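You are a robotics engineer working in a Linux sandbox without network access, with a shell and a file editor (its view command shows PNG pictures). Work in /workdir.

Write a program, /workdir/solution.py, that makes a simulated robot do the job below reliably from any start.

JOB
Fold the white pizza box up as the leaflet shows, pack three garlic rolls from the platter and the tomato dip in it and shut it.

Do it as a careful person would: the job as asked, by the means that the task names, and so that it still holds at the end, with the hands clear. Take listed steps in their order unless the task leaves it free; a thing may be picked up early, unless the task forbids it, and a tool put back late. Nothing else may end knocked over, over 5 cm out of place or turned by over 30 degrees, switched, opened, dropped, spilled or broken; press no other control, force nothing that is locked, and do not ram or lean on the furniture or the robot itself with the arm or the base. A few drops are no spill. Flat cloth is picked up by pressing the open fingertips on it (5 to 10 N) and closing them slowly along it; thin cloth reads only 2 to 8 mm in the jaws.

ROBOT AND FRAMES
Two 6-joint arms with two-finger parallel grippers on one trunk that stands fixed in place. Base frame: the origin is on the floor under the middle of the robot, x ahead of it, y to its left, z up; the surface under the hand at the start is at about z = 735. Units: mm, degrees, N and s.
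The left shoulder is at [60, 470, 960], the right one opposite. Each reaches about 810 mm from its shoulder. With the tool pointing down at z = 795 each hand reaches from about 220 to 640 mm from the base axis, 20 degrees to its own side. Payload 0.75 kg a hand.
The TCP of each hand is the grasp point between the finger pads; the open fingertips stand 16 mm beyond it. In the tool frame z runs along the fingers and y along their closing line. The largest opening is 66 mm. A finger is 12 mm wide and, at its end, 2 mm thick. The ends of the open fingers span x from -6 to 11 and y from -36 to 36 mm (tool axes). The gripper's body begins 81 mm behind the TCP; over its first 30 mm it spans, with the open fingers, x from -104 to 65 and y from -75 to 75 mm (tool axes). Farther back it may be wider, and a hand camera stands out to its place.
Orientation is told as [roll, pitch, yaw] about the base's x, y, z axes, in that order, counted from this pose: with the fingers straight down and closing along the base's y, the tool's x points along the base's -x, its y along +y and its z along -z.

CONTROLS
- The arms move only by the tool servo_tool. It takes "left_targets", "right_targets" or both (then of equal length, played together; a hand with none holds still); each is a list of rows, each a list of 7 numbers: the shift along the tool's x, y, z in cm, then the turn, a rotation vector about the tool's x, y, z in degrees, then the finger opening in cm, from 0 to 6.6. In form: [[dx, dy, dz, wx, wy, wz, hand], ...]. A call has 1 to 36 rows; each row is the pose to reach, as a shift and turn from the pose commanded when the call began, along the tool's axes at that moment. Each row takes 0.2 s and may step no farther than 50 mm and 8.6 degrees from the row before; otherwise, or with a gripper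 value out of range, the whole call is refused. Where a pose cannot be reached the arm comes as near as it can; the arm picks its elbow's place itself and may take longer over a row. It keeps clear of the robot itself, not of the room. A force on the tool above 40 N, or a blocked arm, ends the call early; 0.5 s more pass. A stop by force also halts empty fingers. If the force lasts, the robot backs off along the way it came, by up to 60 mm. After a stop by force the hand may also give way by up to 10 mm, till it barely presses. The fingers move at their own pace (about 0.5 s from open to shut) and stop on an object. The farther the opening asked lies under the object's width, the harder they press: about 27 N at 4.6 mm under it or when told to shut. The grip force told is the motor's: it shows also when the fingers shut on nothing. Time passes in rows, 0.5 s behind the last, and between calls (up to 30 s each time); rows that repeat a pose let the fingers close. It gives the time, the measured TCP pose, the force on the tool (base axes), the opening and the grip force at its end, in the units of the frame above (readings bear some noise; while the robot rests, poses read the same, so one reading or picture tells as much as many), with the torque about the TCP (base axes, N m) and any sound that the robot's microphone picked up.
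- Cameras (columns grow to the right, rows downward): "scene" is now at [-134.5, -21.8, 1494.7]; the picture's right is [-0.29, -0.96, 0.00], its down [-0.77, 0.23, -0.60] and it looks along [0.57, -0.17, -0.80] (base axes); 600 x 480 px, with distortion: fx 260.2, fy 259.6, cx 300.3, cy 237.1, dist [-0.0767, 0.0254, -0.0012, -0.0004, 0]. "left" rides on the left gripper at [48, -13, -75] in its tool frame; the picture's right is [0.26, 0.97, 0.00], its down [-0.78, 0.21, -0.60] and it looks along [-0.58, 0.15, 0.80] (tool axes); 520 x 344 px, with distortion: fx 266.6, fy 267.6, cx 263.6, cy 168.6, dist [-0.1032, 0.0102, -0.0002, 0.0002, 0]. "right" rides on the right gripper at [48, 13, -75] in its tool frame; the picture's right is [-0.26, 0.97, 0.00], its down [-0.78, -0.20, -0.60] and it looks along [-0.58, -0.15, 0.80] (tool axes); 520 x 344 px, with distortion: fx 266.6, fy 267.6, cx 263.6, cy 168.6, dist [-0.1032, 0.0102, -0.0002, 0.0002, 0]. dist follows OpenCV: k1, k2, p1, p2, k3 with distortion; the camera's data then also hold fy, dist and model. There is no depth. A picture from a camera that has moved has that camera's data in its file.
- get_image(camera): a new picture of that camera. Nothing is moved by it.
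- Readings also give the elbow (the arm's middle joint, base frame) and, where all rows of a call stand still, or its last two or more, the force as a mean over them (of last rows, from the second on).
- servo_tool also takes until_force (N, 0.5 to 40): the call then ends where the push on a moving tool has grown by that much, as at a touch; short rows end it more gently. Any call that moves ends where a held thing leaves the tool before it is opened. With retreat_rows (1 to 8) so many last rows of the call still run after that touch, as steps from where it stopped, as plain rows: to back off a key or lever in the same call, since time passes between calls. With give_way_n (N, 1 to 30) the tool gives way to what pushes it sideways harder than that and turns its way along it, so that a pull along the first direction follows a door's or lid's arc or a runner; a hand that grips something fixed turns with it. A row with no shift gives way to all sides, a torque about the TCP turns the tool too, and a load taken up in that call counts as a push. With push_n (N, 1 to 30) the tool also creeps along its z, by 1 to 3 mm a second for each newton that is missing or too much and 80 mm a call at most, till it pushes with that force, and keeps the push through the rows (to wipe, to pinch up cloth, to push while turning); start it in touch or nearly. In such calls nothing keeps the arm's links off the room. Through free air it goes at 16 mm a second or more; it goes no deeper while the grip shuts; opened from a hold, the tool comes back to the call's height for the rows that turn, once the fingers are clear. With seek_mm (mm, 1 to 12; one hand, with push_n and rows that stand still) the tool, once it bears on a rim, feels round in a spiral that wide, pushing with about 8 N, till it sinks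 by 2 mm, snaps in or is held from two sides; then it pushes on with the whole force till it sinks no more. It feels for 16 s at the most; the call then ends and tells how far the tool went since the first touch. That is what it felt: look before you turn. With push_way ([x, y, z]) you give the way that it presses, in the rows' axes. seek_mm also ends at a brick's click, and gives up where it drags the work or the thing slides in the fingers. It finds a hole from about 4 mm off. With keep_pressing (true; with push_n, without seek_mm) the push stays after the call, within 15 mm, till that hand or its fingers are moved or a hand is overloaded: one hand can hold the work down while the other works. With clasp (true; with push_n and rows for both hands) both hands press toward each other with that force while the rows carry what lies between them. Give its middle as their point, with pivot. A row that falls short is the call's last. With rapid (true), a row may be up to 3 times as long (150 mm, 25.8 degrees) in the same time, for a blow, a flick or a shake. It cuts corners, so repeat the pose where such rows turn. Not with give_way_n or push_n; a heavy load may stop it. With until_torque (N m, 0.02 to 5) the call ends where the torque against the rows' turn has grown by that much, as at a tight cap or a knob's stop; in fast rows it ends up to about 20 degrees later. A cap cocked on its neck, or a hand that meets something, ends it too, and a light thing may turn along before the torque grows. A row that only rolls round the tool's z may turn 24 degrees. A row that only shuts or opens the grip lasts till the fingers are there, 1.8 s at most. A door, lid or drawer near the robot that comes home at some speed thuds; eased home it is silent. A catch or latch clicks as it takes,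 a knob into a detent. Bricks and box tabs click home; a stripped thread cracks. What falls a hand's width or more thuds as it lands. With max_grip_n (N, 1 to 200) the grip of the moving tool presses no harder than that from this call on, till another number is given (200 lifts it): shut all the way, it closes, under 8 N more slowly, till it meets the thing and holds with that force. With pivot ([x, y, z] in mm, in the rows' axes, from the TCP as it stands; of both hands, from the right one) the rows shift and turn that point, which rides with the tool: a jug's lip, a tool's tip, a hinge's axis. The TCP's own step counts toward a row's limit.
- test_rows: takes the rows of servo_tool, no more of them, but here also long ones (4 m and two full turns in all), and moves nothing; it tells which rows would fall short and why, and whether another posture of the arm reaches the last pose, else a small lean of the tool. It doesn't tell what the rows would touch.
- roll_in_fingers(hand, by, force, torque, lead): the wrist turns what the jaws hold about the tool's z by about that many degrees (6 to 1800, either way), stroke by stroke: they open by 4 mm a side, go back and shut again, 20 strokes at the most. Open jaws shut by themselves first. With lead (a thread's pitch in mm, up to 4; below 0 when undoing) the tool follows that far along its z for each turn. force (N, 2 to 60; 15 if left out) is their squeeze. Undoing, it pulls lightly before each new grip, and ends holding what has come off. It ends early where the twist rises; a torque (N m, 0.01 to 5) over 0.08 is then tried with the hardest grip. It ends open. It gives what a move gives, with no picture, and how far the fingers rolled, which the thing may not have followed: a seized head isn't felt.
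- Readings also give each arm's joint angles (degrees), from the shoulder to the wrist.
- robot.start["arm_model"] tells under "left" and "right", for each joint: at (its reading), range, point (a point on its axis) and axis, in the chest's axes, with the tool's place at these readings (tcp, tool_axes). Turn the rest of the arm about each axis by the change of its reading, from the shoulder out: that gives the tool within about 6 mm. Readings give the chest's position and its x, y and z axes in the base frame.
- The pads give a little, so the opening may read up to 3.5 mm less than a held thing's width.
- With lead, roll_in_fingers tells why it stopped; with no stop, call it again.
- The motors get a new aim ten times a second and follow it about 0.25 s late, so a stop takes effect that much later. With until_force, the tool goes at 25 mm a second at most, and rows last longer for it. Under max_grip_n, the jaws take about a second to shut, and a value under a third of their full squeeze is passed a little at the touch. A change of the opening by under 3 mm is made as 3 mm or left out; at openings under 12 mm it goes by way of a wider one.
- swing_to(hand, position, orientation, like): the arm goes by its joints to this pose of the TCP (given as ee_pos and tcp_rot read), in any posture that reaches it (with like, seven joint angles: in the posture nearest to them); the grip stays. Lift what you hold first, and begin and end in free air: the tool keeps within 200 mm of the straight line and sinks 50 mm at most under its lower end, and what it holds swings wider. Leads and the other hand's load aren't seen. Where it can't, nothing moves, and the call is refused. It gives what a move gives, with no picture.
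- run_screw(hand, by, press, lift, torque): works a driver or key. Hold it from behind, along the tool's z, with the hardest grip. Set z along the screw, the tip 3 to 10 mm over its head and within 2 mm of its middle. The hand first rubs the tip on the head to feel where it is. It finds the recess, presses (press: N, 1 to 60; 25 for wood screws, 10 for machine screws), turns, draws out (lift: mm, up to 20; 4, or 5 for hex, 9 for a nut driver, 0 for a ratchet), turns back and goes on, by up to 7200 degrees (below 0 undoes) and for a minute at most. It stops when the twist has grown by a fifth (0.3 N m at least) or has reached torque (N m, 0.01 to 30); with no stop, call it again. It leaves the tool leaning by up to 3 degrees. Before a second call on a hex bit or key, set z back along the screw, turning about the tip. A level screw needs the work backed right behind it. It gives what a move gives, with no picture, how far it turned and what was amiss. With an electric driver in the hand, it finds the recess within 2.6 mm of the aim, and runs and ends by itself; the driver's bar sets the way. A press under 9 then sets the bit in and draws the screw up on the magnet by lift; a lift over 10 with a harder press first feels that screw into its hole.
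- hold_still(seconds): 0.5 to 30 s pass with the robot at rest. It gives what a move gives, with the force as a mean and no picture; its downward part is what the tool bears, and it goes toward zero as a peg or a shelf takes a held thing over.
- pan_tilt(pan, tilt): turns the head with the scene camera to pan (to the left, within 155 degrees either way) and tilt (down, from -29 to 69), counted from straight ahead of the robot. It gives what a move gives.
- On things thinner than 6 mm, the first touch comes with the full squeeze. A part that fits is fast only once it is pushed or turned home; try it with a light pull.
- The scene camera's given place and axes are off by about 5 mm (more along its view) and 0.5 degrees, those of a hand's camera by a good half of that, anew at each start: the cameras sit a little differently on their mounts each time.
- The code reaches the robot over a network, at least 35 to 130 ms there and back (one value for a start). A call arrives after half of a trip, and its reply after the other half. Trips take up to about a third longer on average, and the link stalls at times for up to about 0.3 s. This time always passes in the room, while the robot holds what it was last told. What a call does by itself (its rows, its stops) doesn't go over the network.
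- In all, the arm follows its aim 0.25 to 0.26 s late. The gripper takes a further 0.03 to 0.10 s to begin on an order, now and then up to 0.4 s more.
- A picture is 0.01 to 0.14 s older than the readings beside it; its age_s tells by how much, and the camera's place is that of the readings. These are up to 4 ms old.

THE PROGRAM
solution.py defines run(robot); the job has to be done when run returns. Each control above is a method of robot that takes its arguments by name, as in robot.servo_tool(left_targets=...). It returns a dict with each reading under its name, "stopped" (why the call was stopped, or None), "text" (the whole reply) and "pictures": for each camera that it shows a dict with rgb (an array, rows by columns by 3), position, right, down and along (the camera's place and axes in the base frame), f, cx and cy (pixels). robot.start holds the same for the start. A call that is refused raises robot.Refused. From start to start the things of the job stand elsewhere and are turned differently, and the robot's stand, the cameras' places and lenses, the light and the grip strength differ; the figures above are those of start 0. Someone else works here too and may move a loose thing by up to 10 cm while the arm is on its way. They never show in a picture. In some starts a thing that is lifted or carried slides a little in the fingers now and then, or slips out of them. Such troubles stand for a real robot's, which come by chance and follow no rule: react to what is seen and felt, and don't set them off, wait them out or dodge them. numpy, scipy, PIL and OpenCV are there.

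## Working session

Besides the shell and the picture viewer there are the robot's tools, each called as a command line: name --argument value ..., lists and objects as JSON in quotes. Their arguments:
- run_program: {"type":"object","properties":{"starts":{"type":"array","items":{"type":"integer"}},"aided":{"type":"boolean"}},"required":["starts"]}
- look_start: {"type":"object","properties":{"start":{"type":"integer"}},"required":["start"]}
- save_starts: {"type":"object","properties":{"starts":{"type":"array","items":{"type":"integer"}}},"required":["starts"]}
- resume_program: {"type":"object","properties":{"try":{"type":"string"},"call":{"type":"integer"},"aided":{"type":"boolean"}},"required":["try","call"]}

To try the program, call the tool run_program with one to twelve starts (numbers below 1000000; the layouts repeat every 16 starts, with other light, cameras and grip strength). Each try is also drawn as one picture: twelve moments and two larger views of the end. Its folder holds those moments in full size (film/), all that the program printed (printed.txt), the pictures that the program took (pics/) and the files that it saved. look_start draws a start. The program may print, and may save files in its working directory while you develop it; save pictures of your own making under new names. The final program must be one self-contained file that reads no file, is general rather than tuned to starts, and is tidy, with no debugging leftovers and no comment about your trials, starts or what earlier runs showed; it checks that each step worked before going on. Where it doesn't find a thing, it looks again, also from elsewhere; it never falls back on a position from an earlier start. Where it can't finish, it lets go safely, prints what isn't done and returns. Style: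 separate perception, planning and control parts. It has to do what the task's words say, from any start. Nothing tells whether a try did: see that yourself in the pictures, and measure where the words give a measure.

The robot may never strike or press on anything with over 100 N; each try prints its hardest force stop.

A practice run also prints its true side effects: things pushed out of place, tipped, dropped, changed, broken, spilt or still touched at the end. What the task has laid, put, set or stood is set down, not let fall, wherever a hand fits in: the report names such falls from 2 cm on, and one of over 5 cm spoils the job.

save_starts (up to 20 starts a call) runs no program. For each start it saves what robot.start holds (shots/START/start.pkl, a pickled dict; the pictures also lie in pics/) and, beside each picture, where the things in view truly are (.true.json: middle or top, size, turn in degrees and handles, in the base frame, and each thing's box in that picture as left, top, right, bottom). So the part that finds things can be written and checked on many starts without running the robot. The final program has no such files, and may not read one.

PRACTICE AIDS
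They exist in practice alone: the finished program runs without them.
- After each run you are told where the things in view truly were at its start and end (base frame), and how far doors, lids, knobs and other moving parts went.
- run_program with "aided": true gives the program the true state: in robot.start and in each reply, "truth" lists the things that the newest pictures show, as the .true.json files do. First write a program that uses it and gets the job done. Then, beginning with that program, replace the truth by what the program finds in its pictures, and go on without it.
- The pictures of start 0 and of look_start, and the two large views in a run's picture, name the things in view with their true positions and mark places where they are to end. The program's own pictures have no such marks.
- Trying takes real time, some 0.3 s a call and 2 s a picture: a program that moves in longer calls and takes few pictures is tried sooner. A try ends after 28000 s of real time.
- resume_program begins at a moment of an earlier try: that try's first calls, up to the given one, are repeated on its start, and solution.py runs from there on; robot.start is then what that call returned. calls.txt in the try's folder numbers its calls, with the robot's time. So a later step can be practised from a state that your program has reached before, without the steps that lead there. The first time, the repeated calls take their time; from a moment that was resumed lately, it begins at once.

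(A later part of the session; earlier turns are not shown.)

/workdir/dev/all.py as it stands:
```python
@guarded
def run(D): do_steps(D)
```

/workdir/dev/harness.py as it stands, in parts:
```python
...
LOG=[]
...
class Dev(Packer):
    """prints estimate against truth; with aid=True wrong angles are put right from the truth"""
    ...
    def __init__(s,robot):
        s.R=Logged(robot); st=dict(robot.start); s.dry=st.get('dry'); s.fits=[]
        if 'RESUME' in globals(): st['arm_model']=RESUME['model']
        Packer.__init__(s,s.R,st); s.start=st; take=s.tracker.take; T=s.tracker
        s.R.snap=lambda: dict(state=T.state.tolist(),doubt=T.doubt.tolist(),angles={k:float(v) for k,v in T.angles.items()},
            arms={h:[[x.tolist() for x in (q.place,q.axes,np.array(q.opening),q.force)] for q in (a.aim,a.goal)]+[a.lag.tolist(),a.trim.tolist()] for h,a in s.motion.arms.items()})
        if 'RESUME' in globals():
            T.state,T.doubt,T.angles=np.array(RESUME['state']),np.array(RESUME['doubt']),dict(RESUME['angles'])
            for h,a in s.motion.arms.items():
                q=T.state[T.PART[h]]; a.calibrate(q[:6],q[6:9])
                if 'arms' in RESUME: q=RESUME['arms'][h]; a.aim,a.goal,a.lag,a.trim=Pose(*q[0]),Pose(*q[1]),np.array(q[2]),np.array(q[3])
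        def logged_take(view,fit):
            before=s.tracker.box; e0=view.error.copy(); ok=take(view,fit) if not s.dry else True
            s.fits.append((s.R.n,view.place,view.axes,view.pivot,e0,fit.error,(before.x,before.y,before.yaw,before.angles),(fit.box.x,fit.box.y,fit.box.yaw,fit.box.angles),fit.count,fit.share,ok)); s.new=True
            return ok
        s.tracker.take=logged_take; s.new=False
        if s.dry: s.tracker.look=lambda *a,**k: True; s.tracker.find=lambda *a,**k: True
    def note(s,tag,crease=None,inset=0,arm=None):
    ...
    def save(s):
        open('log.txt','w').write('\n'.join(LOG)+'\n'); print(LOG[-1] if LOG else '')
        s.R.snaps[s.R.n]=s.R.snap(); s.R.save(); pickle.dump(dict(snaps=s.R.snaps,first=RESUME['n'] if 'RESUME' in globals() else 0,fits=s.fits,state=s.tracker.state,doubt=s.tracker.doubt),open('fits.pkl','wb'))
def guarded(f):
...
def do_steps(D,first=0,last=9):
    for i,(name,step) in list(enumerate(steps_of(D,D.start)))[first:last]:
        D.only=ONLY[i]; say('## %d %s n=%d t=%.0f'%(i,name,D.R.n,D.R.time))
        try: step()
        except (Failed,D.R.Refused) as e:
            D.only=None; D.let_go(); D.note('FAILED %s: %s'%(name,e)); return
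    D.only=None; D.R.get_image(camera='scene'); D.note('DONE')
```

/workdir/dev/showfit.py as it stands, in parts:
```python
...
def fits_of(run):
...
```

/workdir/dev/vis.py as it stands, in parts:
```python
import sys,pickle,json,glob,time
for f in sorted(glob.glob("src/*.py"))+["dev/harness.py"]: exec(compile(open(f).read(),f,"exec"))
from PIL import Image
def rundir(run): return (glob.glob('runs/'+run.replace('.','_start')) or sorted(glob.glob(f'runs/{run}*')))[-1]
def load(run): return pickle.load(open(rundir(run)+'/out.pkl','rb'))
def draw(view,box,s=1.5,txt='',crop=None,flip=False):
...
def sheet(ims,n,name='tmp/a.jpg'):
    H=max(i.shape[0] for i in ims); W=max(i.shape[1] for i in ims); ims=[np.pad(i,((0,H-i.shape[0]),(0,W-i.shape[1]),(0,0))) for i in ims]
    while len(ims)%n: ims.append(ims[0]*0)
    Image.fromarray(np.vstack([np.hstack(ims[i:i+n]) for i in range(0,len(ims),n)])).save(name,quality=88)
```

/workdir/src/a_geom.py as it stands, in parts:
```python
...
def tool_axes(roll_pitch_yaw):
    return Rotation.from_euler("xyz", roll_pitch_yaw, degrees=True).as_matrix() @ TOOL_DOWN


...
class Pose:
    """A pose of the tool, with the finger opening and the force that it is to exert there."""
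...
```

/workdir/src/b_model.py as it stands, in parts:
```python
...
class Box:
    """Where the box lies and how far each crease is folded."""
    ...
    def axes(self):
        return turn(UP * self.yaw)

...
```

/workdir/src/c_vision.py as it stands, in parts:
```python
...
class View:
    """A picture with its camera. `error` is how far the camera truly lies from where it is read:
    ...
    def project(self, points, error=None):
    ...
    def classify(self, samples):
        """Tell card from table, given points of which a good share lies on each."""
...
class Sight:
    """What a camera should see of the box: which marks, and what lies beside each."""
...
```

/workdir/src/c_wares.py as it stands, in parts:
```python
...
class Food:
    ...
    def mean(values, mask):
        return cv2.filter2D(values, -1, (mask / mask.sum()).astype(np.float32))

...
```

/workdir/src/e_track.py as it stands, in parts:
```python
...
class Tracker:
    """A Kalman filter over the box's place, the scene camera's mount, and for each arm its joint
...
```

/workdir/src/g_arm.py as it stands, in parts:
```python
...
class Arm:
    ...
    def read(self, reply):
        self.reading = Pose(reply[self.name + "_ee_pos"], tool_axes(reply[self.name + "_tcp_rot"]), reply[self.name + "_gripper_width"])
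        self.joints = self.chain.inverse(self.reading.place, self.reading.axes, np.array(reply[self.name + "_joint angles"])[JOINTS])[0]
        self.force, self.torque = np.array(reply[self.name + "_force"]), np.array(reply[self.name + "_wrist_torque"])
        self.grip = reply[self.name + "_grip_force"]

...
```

View /workdir/tmp/a.jpg

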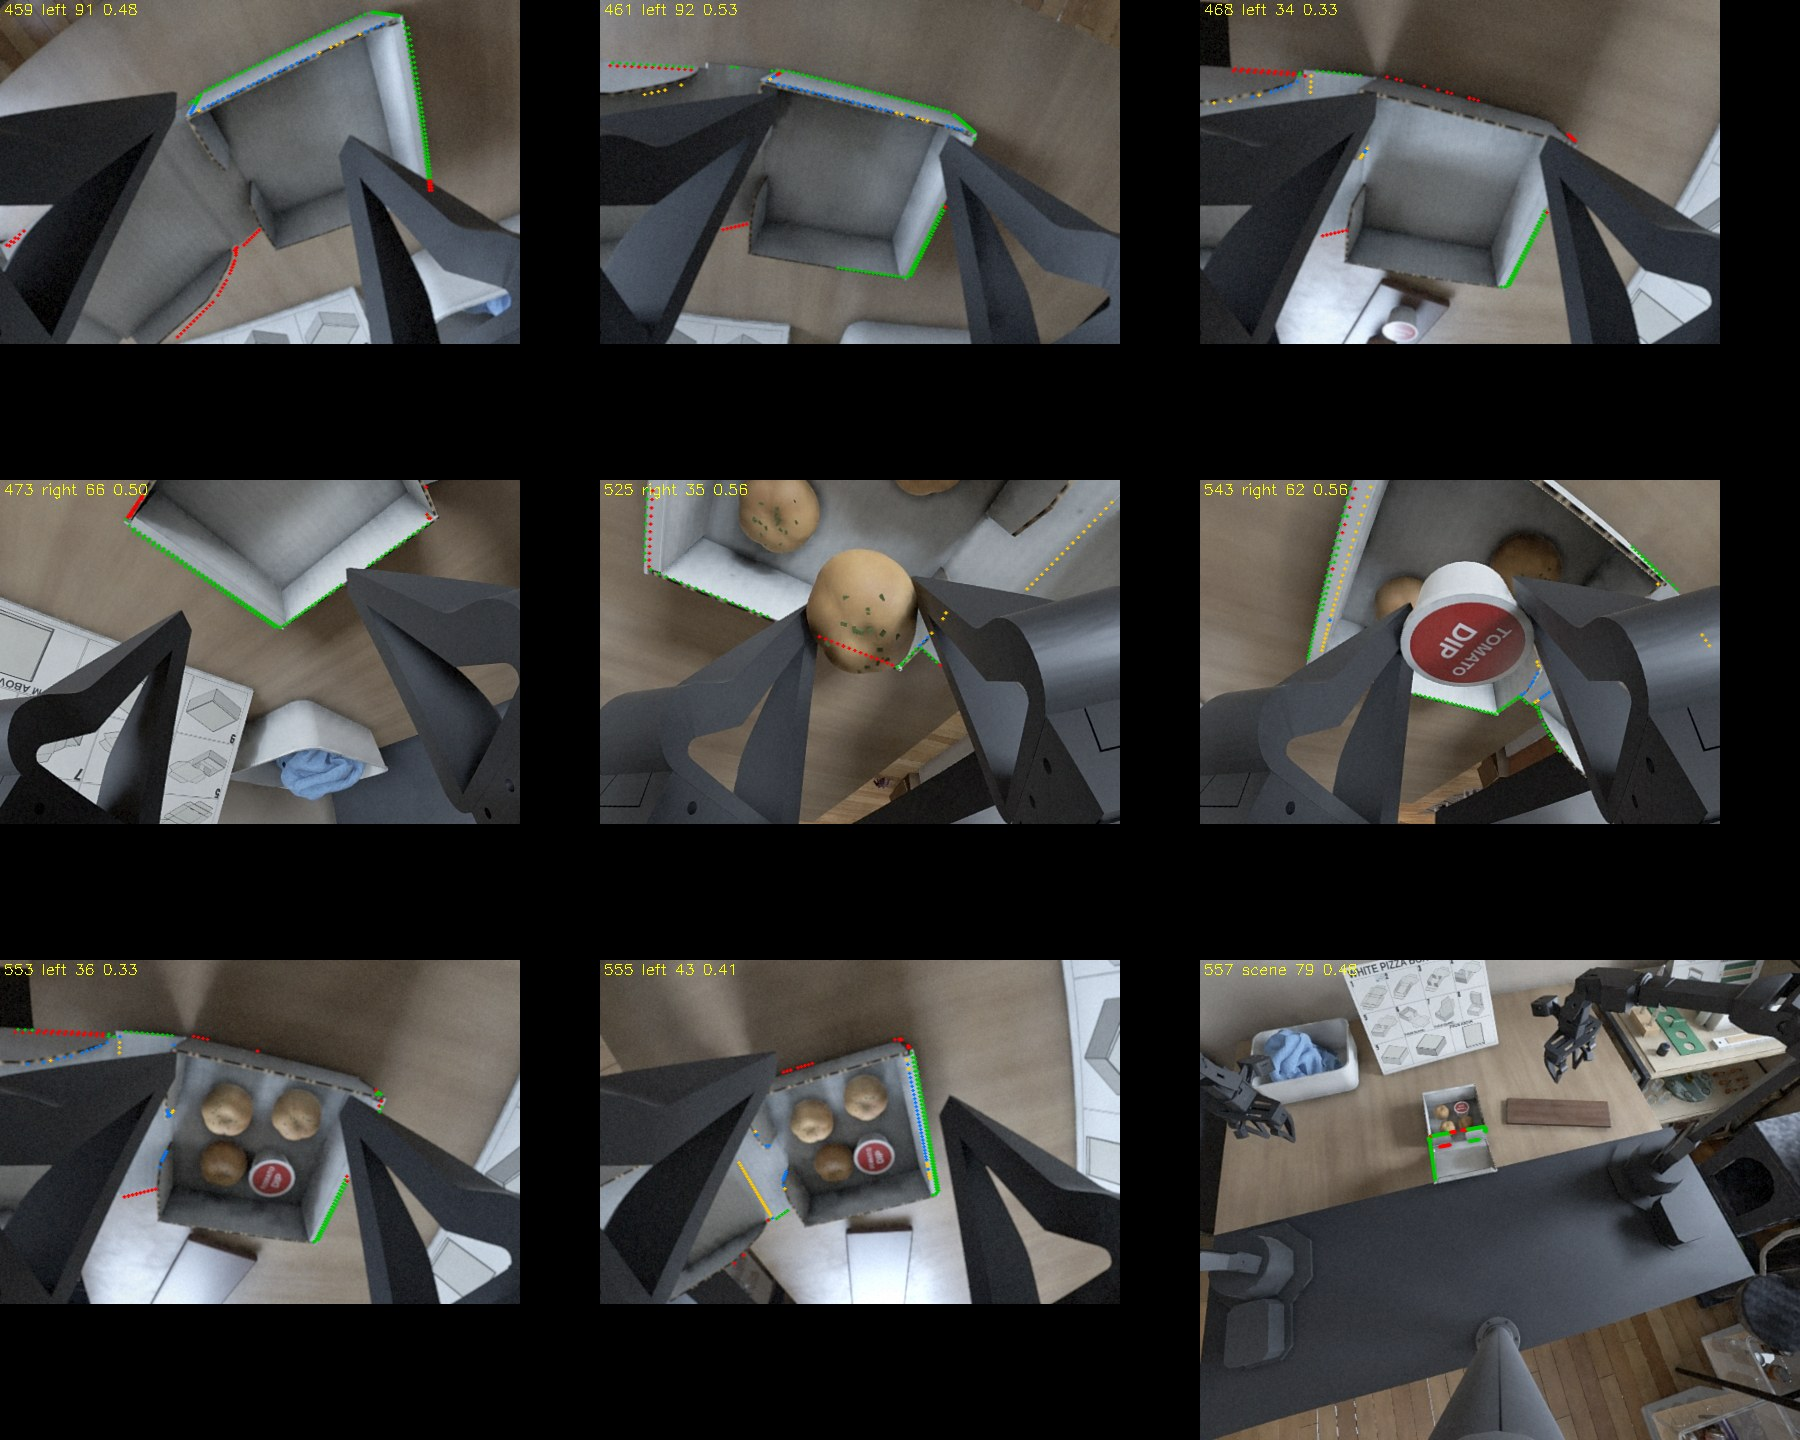

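```bash
cd /workdir && cp -r src old/src_042 && nproc && cat > tmp/d2.py <<'E'
exec(open('dev/showfit.py').read().split("if __name__")[0])
ims=[]
for run,ns in (('042.1',(459,553)),('042.6',(531,537)),('042.10',(546,))):
  for f,c,p in fits_of(run):
    if f[0] not in ns and not (run=='042.10' and f[0]>545): continue
    v=View(p,f[3],f[5]); b=Box(*f[7]); v.classify(Sight(b,v).points)
    s=cv2.GaussianBlur(v.balanced,(0,0),0.8); C=(s[...,0]-s[...,2])/(s.mean(2)+0.05)
    ims+=[draw(v,None,0.8,run+' %d'%f[0]),cv2.resize(cv2.applyColorMap(np.uint8(np.clip((C+0.2)/0.8,0,1)*255),cv2.COLORMAP_TURBO)[...,::-1],None,fx=.8,fy=.8)]
sheet(ims[:12],4)
E
python3 tmp/d2.py
```

```text
2
```

View /workdir/tmp/a.jpg

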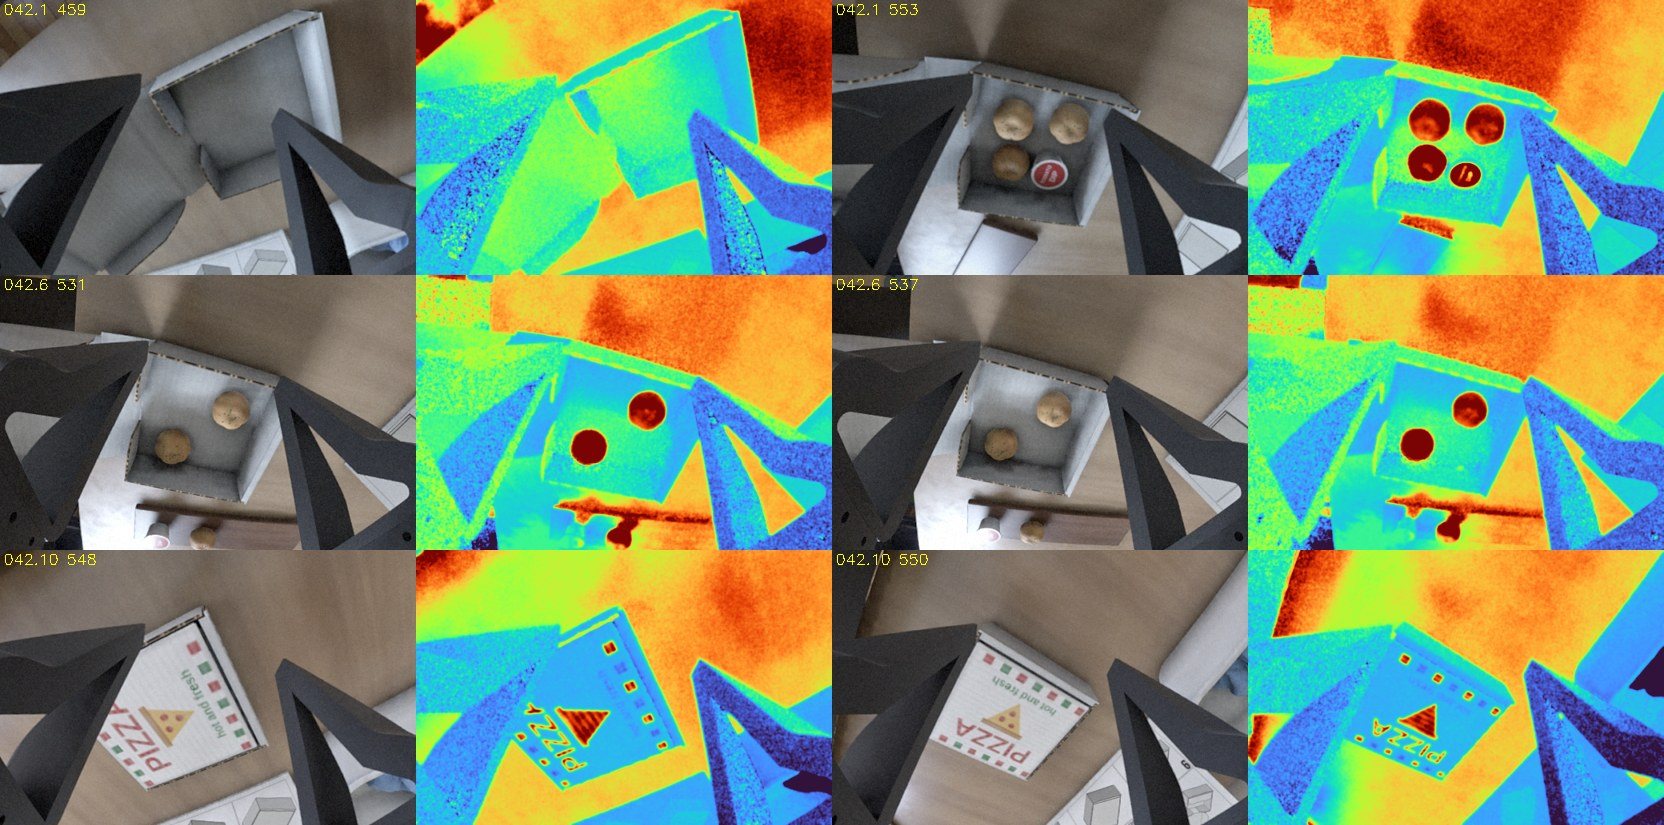

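```bash
cd /workdir && python3 - <<'E'
s=open('dev/harness.py').read()
s=s.replace("        s.tracker.take=logged_take; s.new=False\n","""        s.tracker.take=logged_take; s.new=False; s.events=[]; s.inner=False
        def watch(name):
            f=getattr(T,name)
            def call(*a,**k):
                if s.inner: return f(*a,**k)
                s.inner=True; b=T.box; i=len(s.R.log)
                try: out=f(*a,**k)
                finally: s.inner=False
                if name=='expect':
                    q=a[0] if a else None
                    a=(None if q is None or (q.x,q.y,q.yaw)==(b.x,b.y,b.yaw) else (q.x,q.y,q.yaw), {} if q is None else {n:v for n,v in q.angles.items() if v!=b.angles[n]},*a[1:])
                s.events.append((name,[None if isinstance(x,dict) and 'rgb' in x else x for x in a],k,i,len(s.R.log),s.R.n))
                return out
            setattr(T,name,call)
        for name in ('expect','look','find','see_fingers'): watch(name)
""")
s=s.replace("dict(snaps=s.R.snaps,","dict(events=s.events,snaps=s.R.snaps,")
open('dev/harness.py','w').write(s)
E
cat > tmp/regen.py <<'E'
import sys,pickle,glob,os
d=sys.argv[1]; log=pickle.load(open(d+'/out.pkl','rb'))
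src=''.join(open(f).read() for f in sorted(glob.glob('old/src_042/*.py')))+open('dev/harness.py').read()+open('dev/all.py').read()
exec(src)
class Fake:
    class Refused(Exception): pass
    start=log[0][2]; i=0
    def __getattr__(s,name):
        def call(**k):
            s.i+=1; assert log[s.i][0]==name,(s.i,name,log[s.i][0]); return log[s.i][2]
        return call
D=Dev(Fake()); do_steps(D)
F=pickle.load(open(d+'/fits.pkl','rb')); F['events']=D.events; pickle.dump(F,open(d+'/fits.pkl','wb')); print(LOG[-1][:80],len(D.events))
E
ls -la runs/042_start1 | head -20; du -sh runs; df -h /workdir | tail -1; (time python3 tmp/regen.py runs/042_start1 & python3 tmp/regen.py runs/042_start6; wait; python3 tmp/regen.py runs/042_start10 & python3 tmp/regen.py runs/042_start4; wait) 2>&1 | tail
```

```text
total 65264
drwxr-xr-x  4 agent agent     4096 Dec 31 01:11 .
drwxr-xr-x 50 agent agent     4096 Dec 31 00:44 ..
-rw-r--r--  1 agent agent    12762 Jan  1  1970 calls.txt
drwxr-xr-x  2 agent agent     4096 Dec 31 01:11 film
-rw-r--r--  1 agent agent  1314474 Jan  1  1970 film.png
-rw-r--r--  1 agent agent  8750136 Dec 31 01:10 fits.pkl
-rw-r--r--  1 agent agent    28361 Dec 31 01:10 log.txt
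-rw-r--r--  1 agent agent 56591719 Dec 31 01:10 out.pkl
drwxr-xr-x  2 agent agent    12288 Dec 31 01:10 pics
-rw-r--r--  1 agent agent      226 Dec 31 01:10 printed.txt
-rw-r--r--  1 agent agent    92947 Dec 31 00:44 solution.py
839M	runs
/dev/vda        252G  2.3G   79G   3% /
565 1041s FAILED shut the lid: the box is not seen where and as it should be tip 155

real	1m20.329s
user	1m12.894s
sys	0m0.693s
543 1004s FAILED pack the rolls and the dip: the box is not seen where and as it 161
 16  21s FAILED find the blank: the box is not seen where and as it should be ti 17
551 1020s DONE tip [-40 130 184] F [ 0  0 -2] T [ 0. -0.  0.] g 66/0 | (387,205, 139
```

```bash
cd /workdir && cat src/f_plan.py
```

```text
# ----------------------------------------------------------------------------------------------
# Planning: where the box is worked on, and the hands' poses about it
# ----------------------------------------------------------------------------------------------

SHOULDER = {"left": vec(60, 470, 960), "right": vec(60, -470, 960)}
PARKED = {"left": Pose.at_tip(vec(320, 380, TABLE + 200), tool(-25), WIDE),
          "right": Pose.at_tip(vec(320, -300, TABLE + 220), tool(30), WIDE)}

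# For each stage, the place and yaw of the box at which the arms reach all that they must.
TRAY_BENCH = (400.0, 180.0, 7.0)
LID_BENCH = (393.0, 315.0, 0.0)
SHUT_BENCH = (385.0, 200.0, 0.0)
PACK_BENCH = (420.0, -20.0, -90.0)

# Places for the food on the floor of the box, with the heading at which the fingers fit in beside it.
SLOTS = ((31, -28, 165), (-31, 28, 152), (-31, -28, 225), (31, 28, 225))
GRASP_HEIGHT = 6.0


def set_after(angle):
    """The angle that a crease keeps after it has been bent this far."""
    return max(0.0, 0.63 * (angle - 18))


def is_at(box, bench, within=12.0):
    return np.hypot(box.x - bench[0], box.y - bench[1]) < within and abs(box.yaw - bench[2]) < within / 3


def between(start, goal, count):
    """Places of the box on its way to `goal`."""
    return [Box(*(vec(start.x, start.y, start.yaw) * (1 - t) + vec(goal.x, goal.y, goal.yaw) * t), start.angles)
            for t in np.linspace(0, 1, count + 1)[1:]]


def watching(point, heading, height=150.0, pitch=-15.0):
    """A pose from which the hand camera has `point` in the middle of its picture."""
    axes = tool(heading, pitch)
    along = axes @ vec(-0.62, 0, 0.79)
    camera = point + along * (height + 90) / along[2]
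    return Pose(camera - axes @ vec(48, 0, -75), axes, WIDE)


def leaning(box, angle):
    """Tool axes that close along the box's Y, with the hand's top leaning toward its front by `angle`."""
    return turn(-box.axes[:, 0] * angle) @ tool(box.yaw)


def panel_point(box, name, x, y, face=0.0):
    """Where a point of the flat blank has got to; `face` is +1 on the inner side of the card, -1 on the outer."""
    rotation, shift = box.frames()[name]
    return rotation @ vec(x, y, CARD / 2 * (1 + face)) + shift


def inward(box, name):
    """The direction in which a panel folds."""
    return box.frames()[name][0][:, 2]


def spanning(box, rear, front, force=(0, 0, 0)):
    """The left hand with one fingertip at each of two points that lie one behind the other."""
    across = box.local(front) - box.local(rear)
    lean = np.degrees(np.arctan2(-across[2], across[1]))
    return Pose.at_tip(rear, leaning(box, lean), min(np.linalg.norm(across), WIDE), -1, force)


def on_floor(box, height=0.0):
    """The left hand with its fingertips on the floor of the flat blank."""
    return Pose.at_tip(box.world((0, 30, CARD + height)), tool(box.yaw / 2 - 40, 8), 40)


def on_lid(box, height=0.0, y=-215.0):
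    """The right hand with its fingertips on the flat lid."""
    return Pose.at_tip(box.world((0, y, CARD + 3 + height)), tool(62 + box.yaw / 3, 36), 40)


def from_behind(box, y):
    """The shut right hand on the middle line of the blank, leaning back out of the left hand's way."""
    return Pose.at_tip(box.world((0, y, CARD + 1)), turn(-box.axes[:, 1] * 5) @ leaning(box, -36), 0)


def on_front_wall(box):
    """The shut left hand on top of the front wall, leaning out of the lid's way."""
    return Pose.at_tip(box.world((0, 68, 56.5)), leaning(box, 62), 0)


def astride_side(box, opening, height=0.0):
    """The left hand with the near side wall between its fingers."""
    return Pose.at_tip(box.world((-81.5, 10, 24 + height)), tool(box.yaw + 90), opening)


class Crease:
    """A crease whose parent lies flat on the table, and the poses of the left hand as it works on it. The inner
    fingertip stands on the parent, `inset` short of the crease; the hand leans inward about it."""

    def __init__(self, box, name):
        panel = PANELS[name]
        self.length = 52.0 if name == "inner" else panel.length
        self.out, self.axis = box.axes @ panel.out, box.axes @ panel.axis
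        self.point = box.world(panel.hinge + UP * CARD / 2 - EY * (7 if "wing" in name else 0))
        self.upright = tool(box.yaw - (90 if panel.out[0] else 0))
        self.inner = -int(np.sign(self.upright[:, 1] @ self.out))

    def pose(self, inset, lean, opening, height=0.0, force=(0, 0, 0)):
        return Pose.at_tip(self.point - self.out * inset + UP * height, turn(self.axis * lean) @ self.upright, opening, self.inner, force)

    def stand_at(self, tip, inset):
        """Go on from where the inner fingertip has come down."""
        self.point = tip + self.out * inset


def outside_of(box, name, angle, force=0.0, gap=0.0):
    """The left hand with its outer finger against the outside of a side wall or a wing."""
    panel = PANELS[name]
    side, y = np.sign(panel.hinge[0]), 30.0 if "side" in name else -205.0
    lean = turn(box.axes[:, 1] * side * np.interp(angle, (40, 75, 115), (21, 15, 0)))
    out, bent, edge = box.axes[:, 0] * side, box.but({name: angle}), panel.hinge[0] + side * panel.length
    if angle < 75:
        tip, way = panel_point(bent, name, edge, y, -1) - 9 * lean @ UP, unit(inward(bent, name) - out)
    else:
        tip, way = panel_point(bent, name, edge - side * 9, y, -1), inward(bent, name)
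    return Pose.at_tip(tip + out * gap, lean @ tool(box.yaw - 90, 15), np.interp(angle, (100, 140), (WIDE, 30)), side, way * force)


def astride_ear(box, name, angle, opening, height=0.0, stand=85.0, lead=0.0):
    """The left hand with an ear between its fingers. It holds the side at the angle `stand`, and leans within
    the ear's plane as far as its reach asks for."""
    panel = PANELS[name]
    side, end = np.sign(panel.hinge[:2])
    point = panel_point(box.but({name: angle, panel.parent: stand}), name, side * 113, end * 125)
    homeward = (SHOULDER["left"] - point) * (1, 1, 0)
    up = UP + unit(homeward) * np.clip((np.linalg.norm(homeward) - 500) / 216, 0, 0.45)
    y = inward(box.but({name: angle + lead, panel.parent: 85.0}), name) * -end
    z = -unit(up - y * (up @ y))
    return Pose.at_tip(point - z * height, np.c_[np.cross(y, z), y, z], opening)


def scoop_path(box):
    """One finger of the open left hand slides under the inner wall, raises the front wall with it, and breaks
    the crease along its top. Gives the poses in, up and over, and back."""
    def under(front, top, bend, along, lean, push):
        bent = box.but({"front": front, "top": top, "inner": box.angles["inner"] + bend})
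        return Pose.at_tip(panel_point(bent, "inner", 0, 141 + along, -1), leaning(box, lean), WIDE, 1, inward(bent, "inner") * push)

    entry = [Pose.at_tip(box.world((0, y, 4.5)), leaning(box, 52), WIDE, 1) for y in (206, 184)]
    up = [under(*row, 3) for row in ((3, 4, 8, 38, 52), (14, 8, 12, 34, 52), (28, 8, 12, 28, 52), (44, 8, 10, 24, 52),
                                     (60, 7, 9, 23, 48), (76, 7, 9, 23, 44), (90, 7, 9, 23, 40))]
    over = [under(90, *row, 6) for row in ((22, 18, 23, 38), (42, 18, 24, 36), (62, 16, 26, 34), (82, 16, 28, 32), (88, 22, 30, 30))]
    back = [over[2], over[0], up[-2], up[-3].but(box.axes[:, 1] * 25 + UP * 25)]
    return entry, up + over, [pose.but(force=(0, 0, 0)) for pose in back]


def roll_path(box):
    """The rear finger of the left hand carries the inner wall over and down into the tray; from where the front
    wall stands, the other finger backs it."""
    def bent(front, hem):
        top = min(hem - box.angles["inner"] - 6, 94)
        return box.but({"front": front, "top": top, "inner": hem - top})

    def carrying(state, along, gap=0.0):
        way = inward(state, "inner")
        return Pose.at_tip(panel_point(state, "inner", 0, 141 + along, -1) - way * gap, leaning(box, 38), 58, -1, way * (0 if gap else 3))

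    hem = box.angles["top"] + box.angles["inner"]
    path = [carrying(box, 38, gap) for gap in (18, 3)]
    path += [carrying(bent(front, max(least, hem + 10)), 39) for front, least in ((58, 76), (68, 84)) if front > box.angles["front"]]
    for front, least, backing, along in ((80, 92, 40, 40), (87, 100, 38, 41), (90, 110, 34, 42), (90, 120, 28, 43),
                                         (90, 131, 21, 44), (90, 142, 15, 45), (90, 150, 10, 47), (90, 156, 7, 49)):
        if least > hem + 15 or least > 150:
            state = bent(front, least)
            path.append(spanning(box, panel_point(state, "inner", 0, 141 + along, -1),
                                 panel_point(state, "front", 0, 81.3 + backing, -1), -UP * 2))
    return path


def astride_front(box, thickness, opening, x=0.0, height=0.0):
    """The left hand with the foot of the double front wall between its fingers."""
    return Pose.at_tip(box.world((x, 82.8 - thickness / 2, 9 + height)), leaning(box, 0), opening)


def astride_flap(box, raised, opening, height=0.0):
    """The right hand with the flap between its fingers, as it lifts the lid by that angle."""
    axes = leaning(box, raised / 2.6 - min(90 - box.angles["flap"], 32))
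    crease = panel_point(box.but({"back": raised * 0.82, "lid": raised * 0.2}), "flap", 0, -287.8)
    return Pose.at_tip(crease - axes[:, 2] * (15 + height), axes, opening)


def behind_lid(box, back, lid, along, lean, gap=0.0, force=0.0, opening=0.0):
    """The right hand with its lower fingertip on the outside of the lid, `along` from the lid's crease."""
    bent = box.but({"back": back, "lid": lid})
    way = inward(bent, "lid")
    return Pose.at_tip(panel_point(bent, "lid", 0, -134.5 - along, -1) - way * gap, leaning(box, -lean), opening, -1, way * force)


def lowering_path(box):
    """The right hand pushes the lid from where it stands up and over, till the wings have entered the tray."""
    start = box.angles["back"] + box.angles["lid"]

    def pushing(raised, gap, force):
        lid = max(np.interp(raised, (37, 98, 114, 144), (0, 12, 24, 54)), box.angles["lid"] if start > 60 else 0, raised - 90)
        along = np.interp(raised, (37, 98, 144, 152), (128, 100, 74, 58))
        return behind_lid(box, raised - lid, lid, along, np.interp(raised, (47, 98, 152), (55, 58, 55)), gap, force)

    first = pushing(min(start, 144), 22, 0)
    stages = np.arange(144, start + 4, -12)[::-1]
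    return ([first.but(UP * 40 - box.axes[:, 1] * 60), first],
            [pushing(raised, max(0, 16 - 0.8 * (raised - start)), 2) for raised in stages] + [pushing(144, 0, 2)], pushing(152, 0, 3))


def behind_back_wall(box):
    """The shut right hand as a stop behind the back wall."""
    return Pose.at_tip(box.world((0, -83.5, 42)), leaning(box, -55), 0)


def astride_flap_crease(box, ajar, flap, gap=0.0, push=0.0):
    """The left hand with one fingertip on the lid, which stands `ajar`, and the other on the flap."""
    bent = box.but({"back": 89, "lid": 91 - ajar, "flap": flap})
    way = inward(bent, "flap")
    return spanning(box, panel_point(bent, "lid", 0, -250, -1), panel_point(bent, "flap", 0, -319.8, -1) - way * gap, way * push - UP * 1.5)


def on_shut_lid(box, height=0.0, force=0.0):
    """The left hand with one fingertip on the lid and one over the front wall, which stops it where the lid lies flush."""
    return Pose.at_tip(box.world((0, 54, 56 + height)), leaning(box, 0), 51, 0, -UP * force)


def pitch_for(place):
    """How far the right hand must be pitched to reach a place on the table."""
    distance = np.linalg.norm((place - SHOULDER["right"])[:2])
    return float(np.interp(distance, (250, 330, 600, 690, 740), (-4, 10, 12, 34, 48)))


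def over_food(place, height, opening):
    """The right hand over a piece of food that stands at `place`."""
    way = place - SHOULDER["right"]
    heading = np.degrees(np.arctan2(way[1], way[0]))
    return Pose.at_tip(place + UP * (GRASP_HEIGHT + height), tool(heading, pitch_for(place)), opening)


def over_slot(box, slot, pitch, height, opening):
    """The right hand with a piece of food over its place in the box."""
    x, y, heading = slot
    return Pose.at_tip(box.world((x, y, CARD + GRASP_HEIGHT + height)), tool(box.yaw + heading, pitch), opening)


def free_slot(packed):
    """The first slot that is clear of the food in the box, or else the one with most room."""
    def room(slot):
        return min([42.0] + [np.hypot(slot[0] - place[0], slot[1] - place[1]) for place in packed])
    return max(SLOTS, key=room)
```

```bash
cd /workdir && cat > tmp/d3.py <<'E'
exec(open('dev/showfit.py').read().split("if __name__")[0])
def solids(pose):
    h=pose.opening/2; out=[]
    for f in (-1,1):
        out.append([(x,f*(h+y),z) for z,xs,ys in ((15.6,(-1.5,8.5),(0,2.5)),(-55,(-14,26),(0,30)),(-81,(-22,26),(0,34))) for x in xs for y in ys])
    return [np.array(s,float)@pose.axes.T+pose.place for s in out]
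log=load('042.1'); F=pickle.load(open(rundir('042.1')+'/fits.pkl','rb')); ims=[]
for e in F['events']:
    if e[0]=='look' and e[5] in (2,473,525,459,543,553):
        r=log[e[3]][2]; cam=e[1][0]; v=View(r['pictures'][cam]); 
        pose=Pose(r[cam+'_ee_pos'],tool_axes(r[cam+'_tcp_rot']),r[cam+'_gripper_width'])
        st=np.array(F['snaps'][e[5]]['state'])[Tracker.PART[cam]]
        v.place=v.place+pose.axes@st[9:12]
        im=draw(v,None,1,str(e[5]))
        for s in solids(pose):
            pts=np.array([a+(b-a)*t for a in s for b in s for t in np.linspace(0,1,8)])
            px=v.project(pts); px=px[px[:,0]>-999]
            cv2.polylines(im,[cv2.convexHull(px.astype(np.int32))],True,(255,0,0))
        ims.append(im)
sheet(ims,3)
E
python3 tmp/d3.py
```

```text
Traceback (most recent call last):
  File "/workdir/tmp/d3.py", line 11, in <module>
    pose=Pose(r[cam+'_ee_pos'],tool_axes(r[cam+'_tcp_rot']),r[cam+'_gripper_width'])
              ~^^^^^^^^^^^^^^^
KeyError: 'left_ee_pos'
```

View /workdir/tmp/a.jpg

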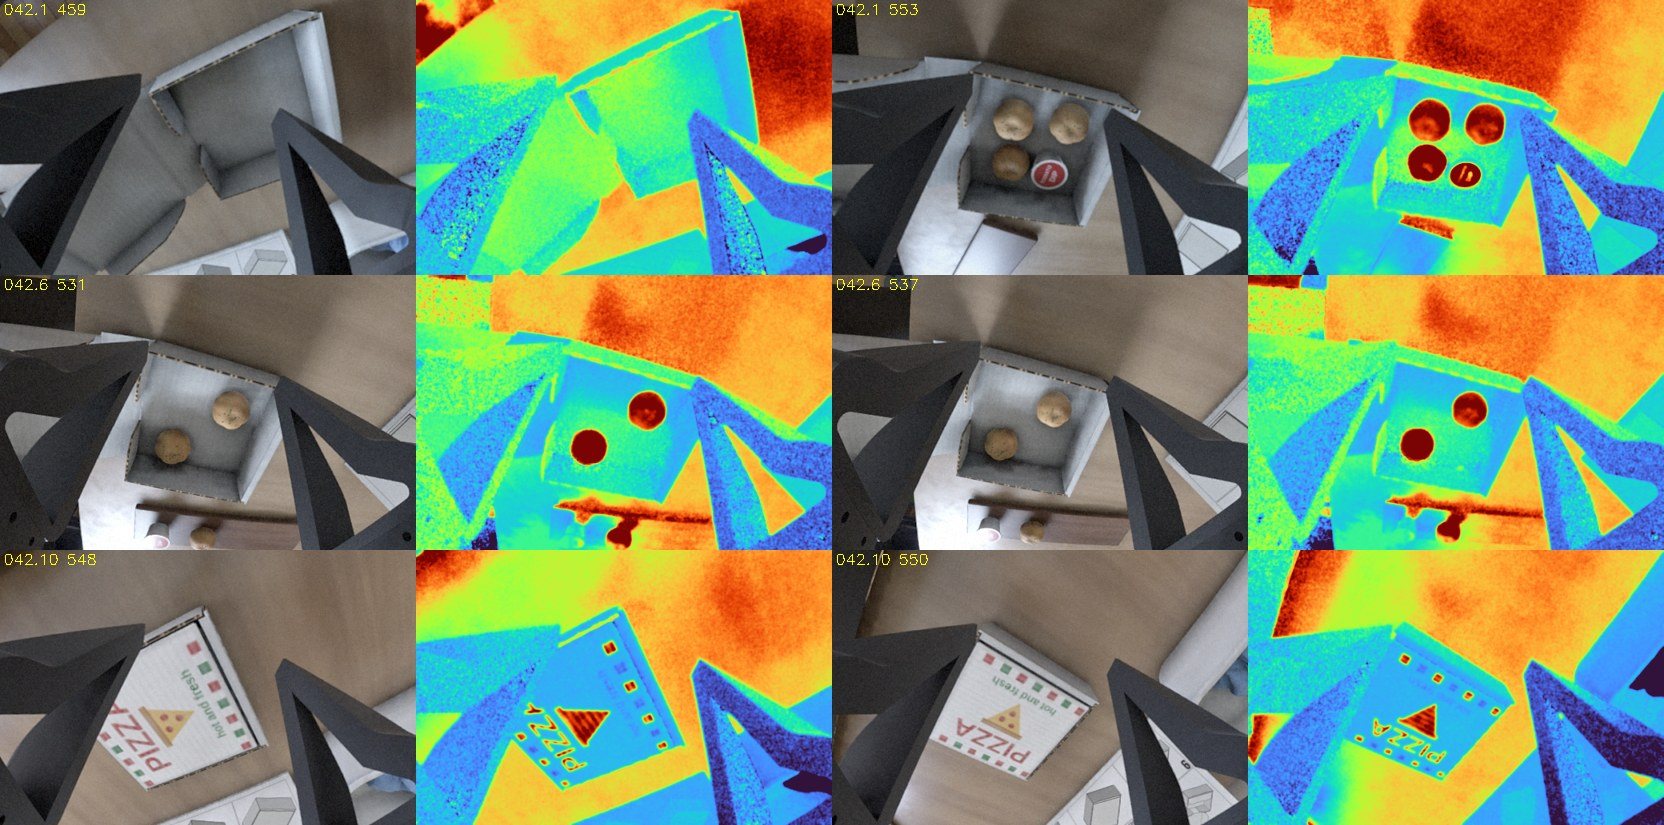

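```bash
cd /workdir && sed -i "s/r=log\[e\[3\]\]\[2\]; cam=e\[1\]\[0\]; v=View(r\['pictures'\]\[cam\]); /r=log[e[3]][2]; cam=e[1][0]; v=View(r['pictures'][cam]); r=[l[2] for l in log[:e[3]] if 'left_ee_pos' in l[2]][-1]/" tmp/d3.py && python3 tmp/d3.py
```

```text
(no output)
```

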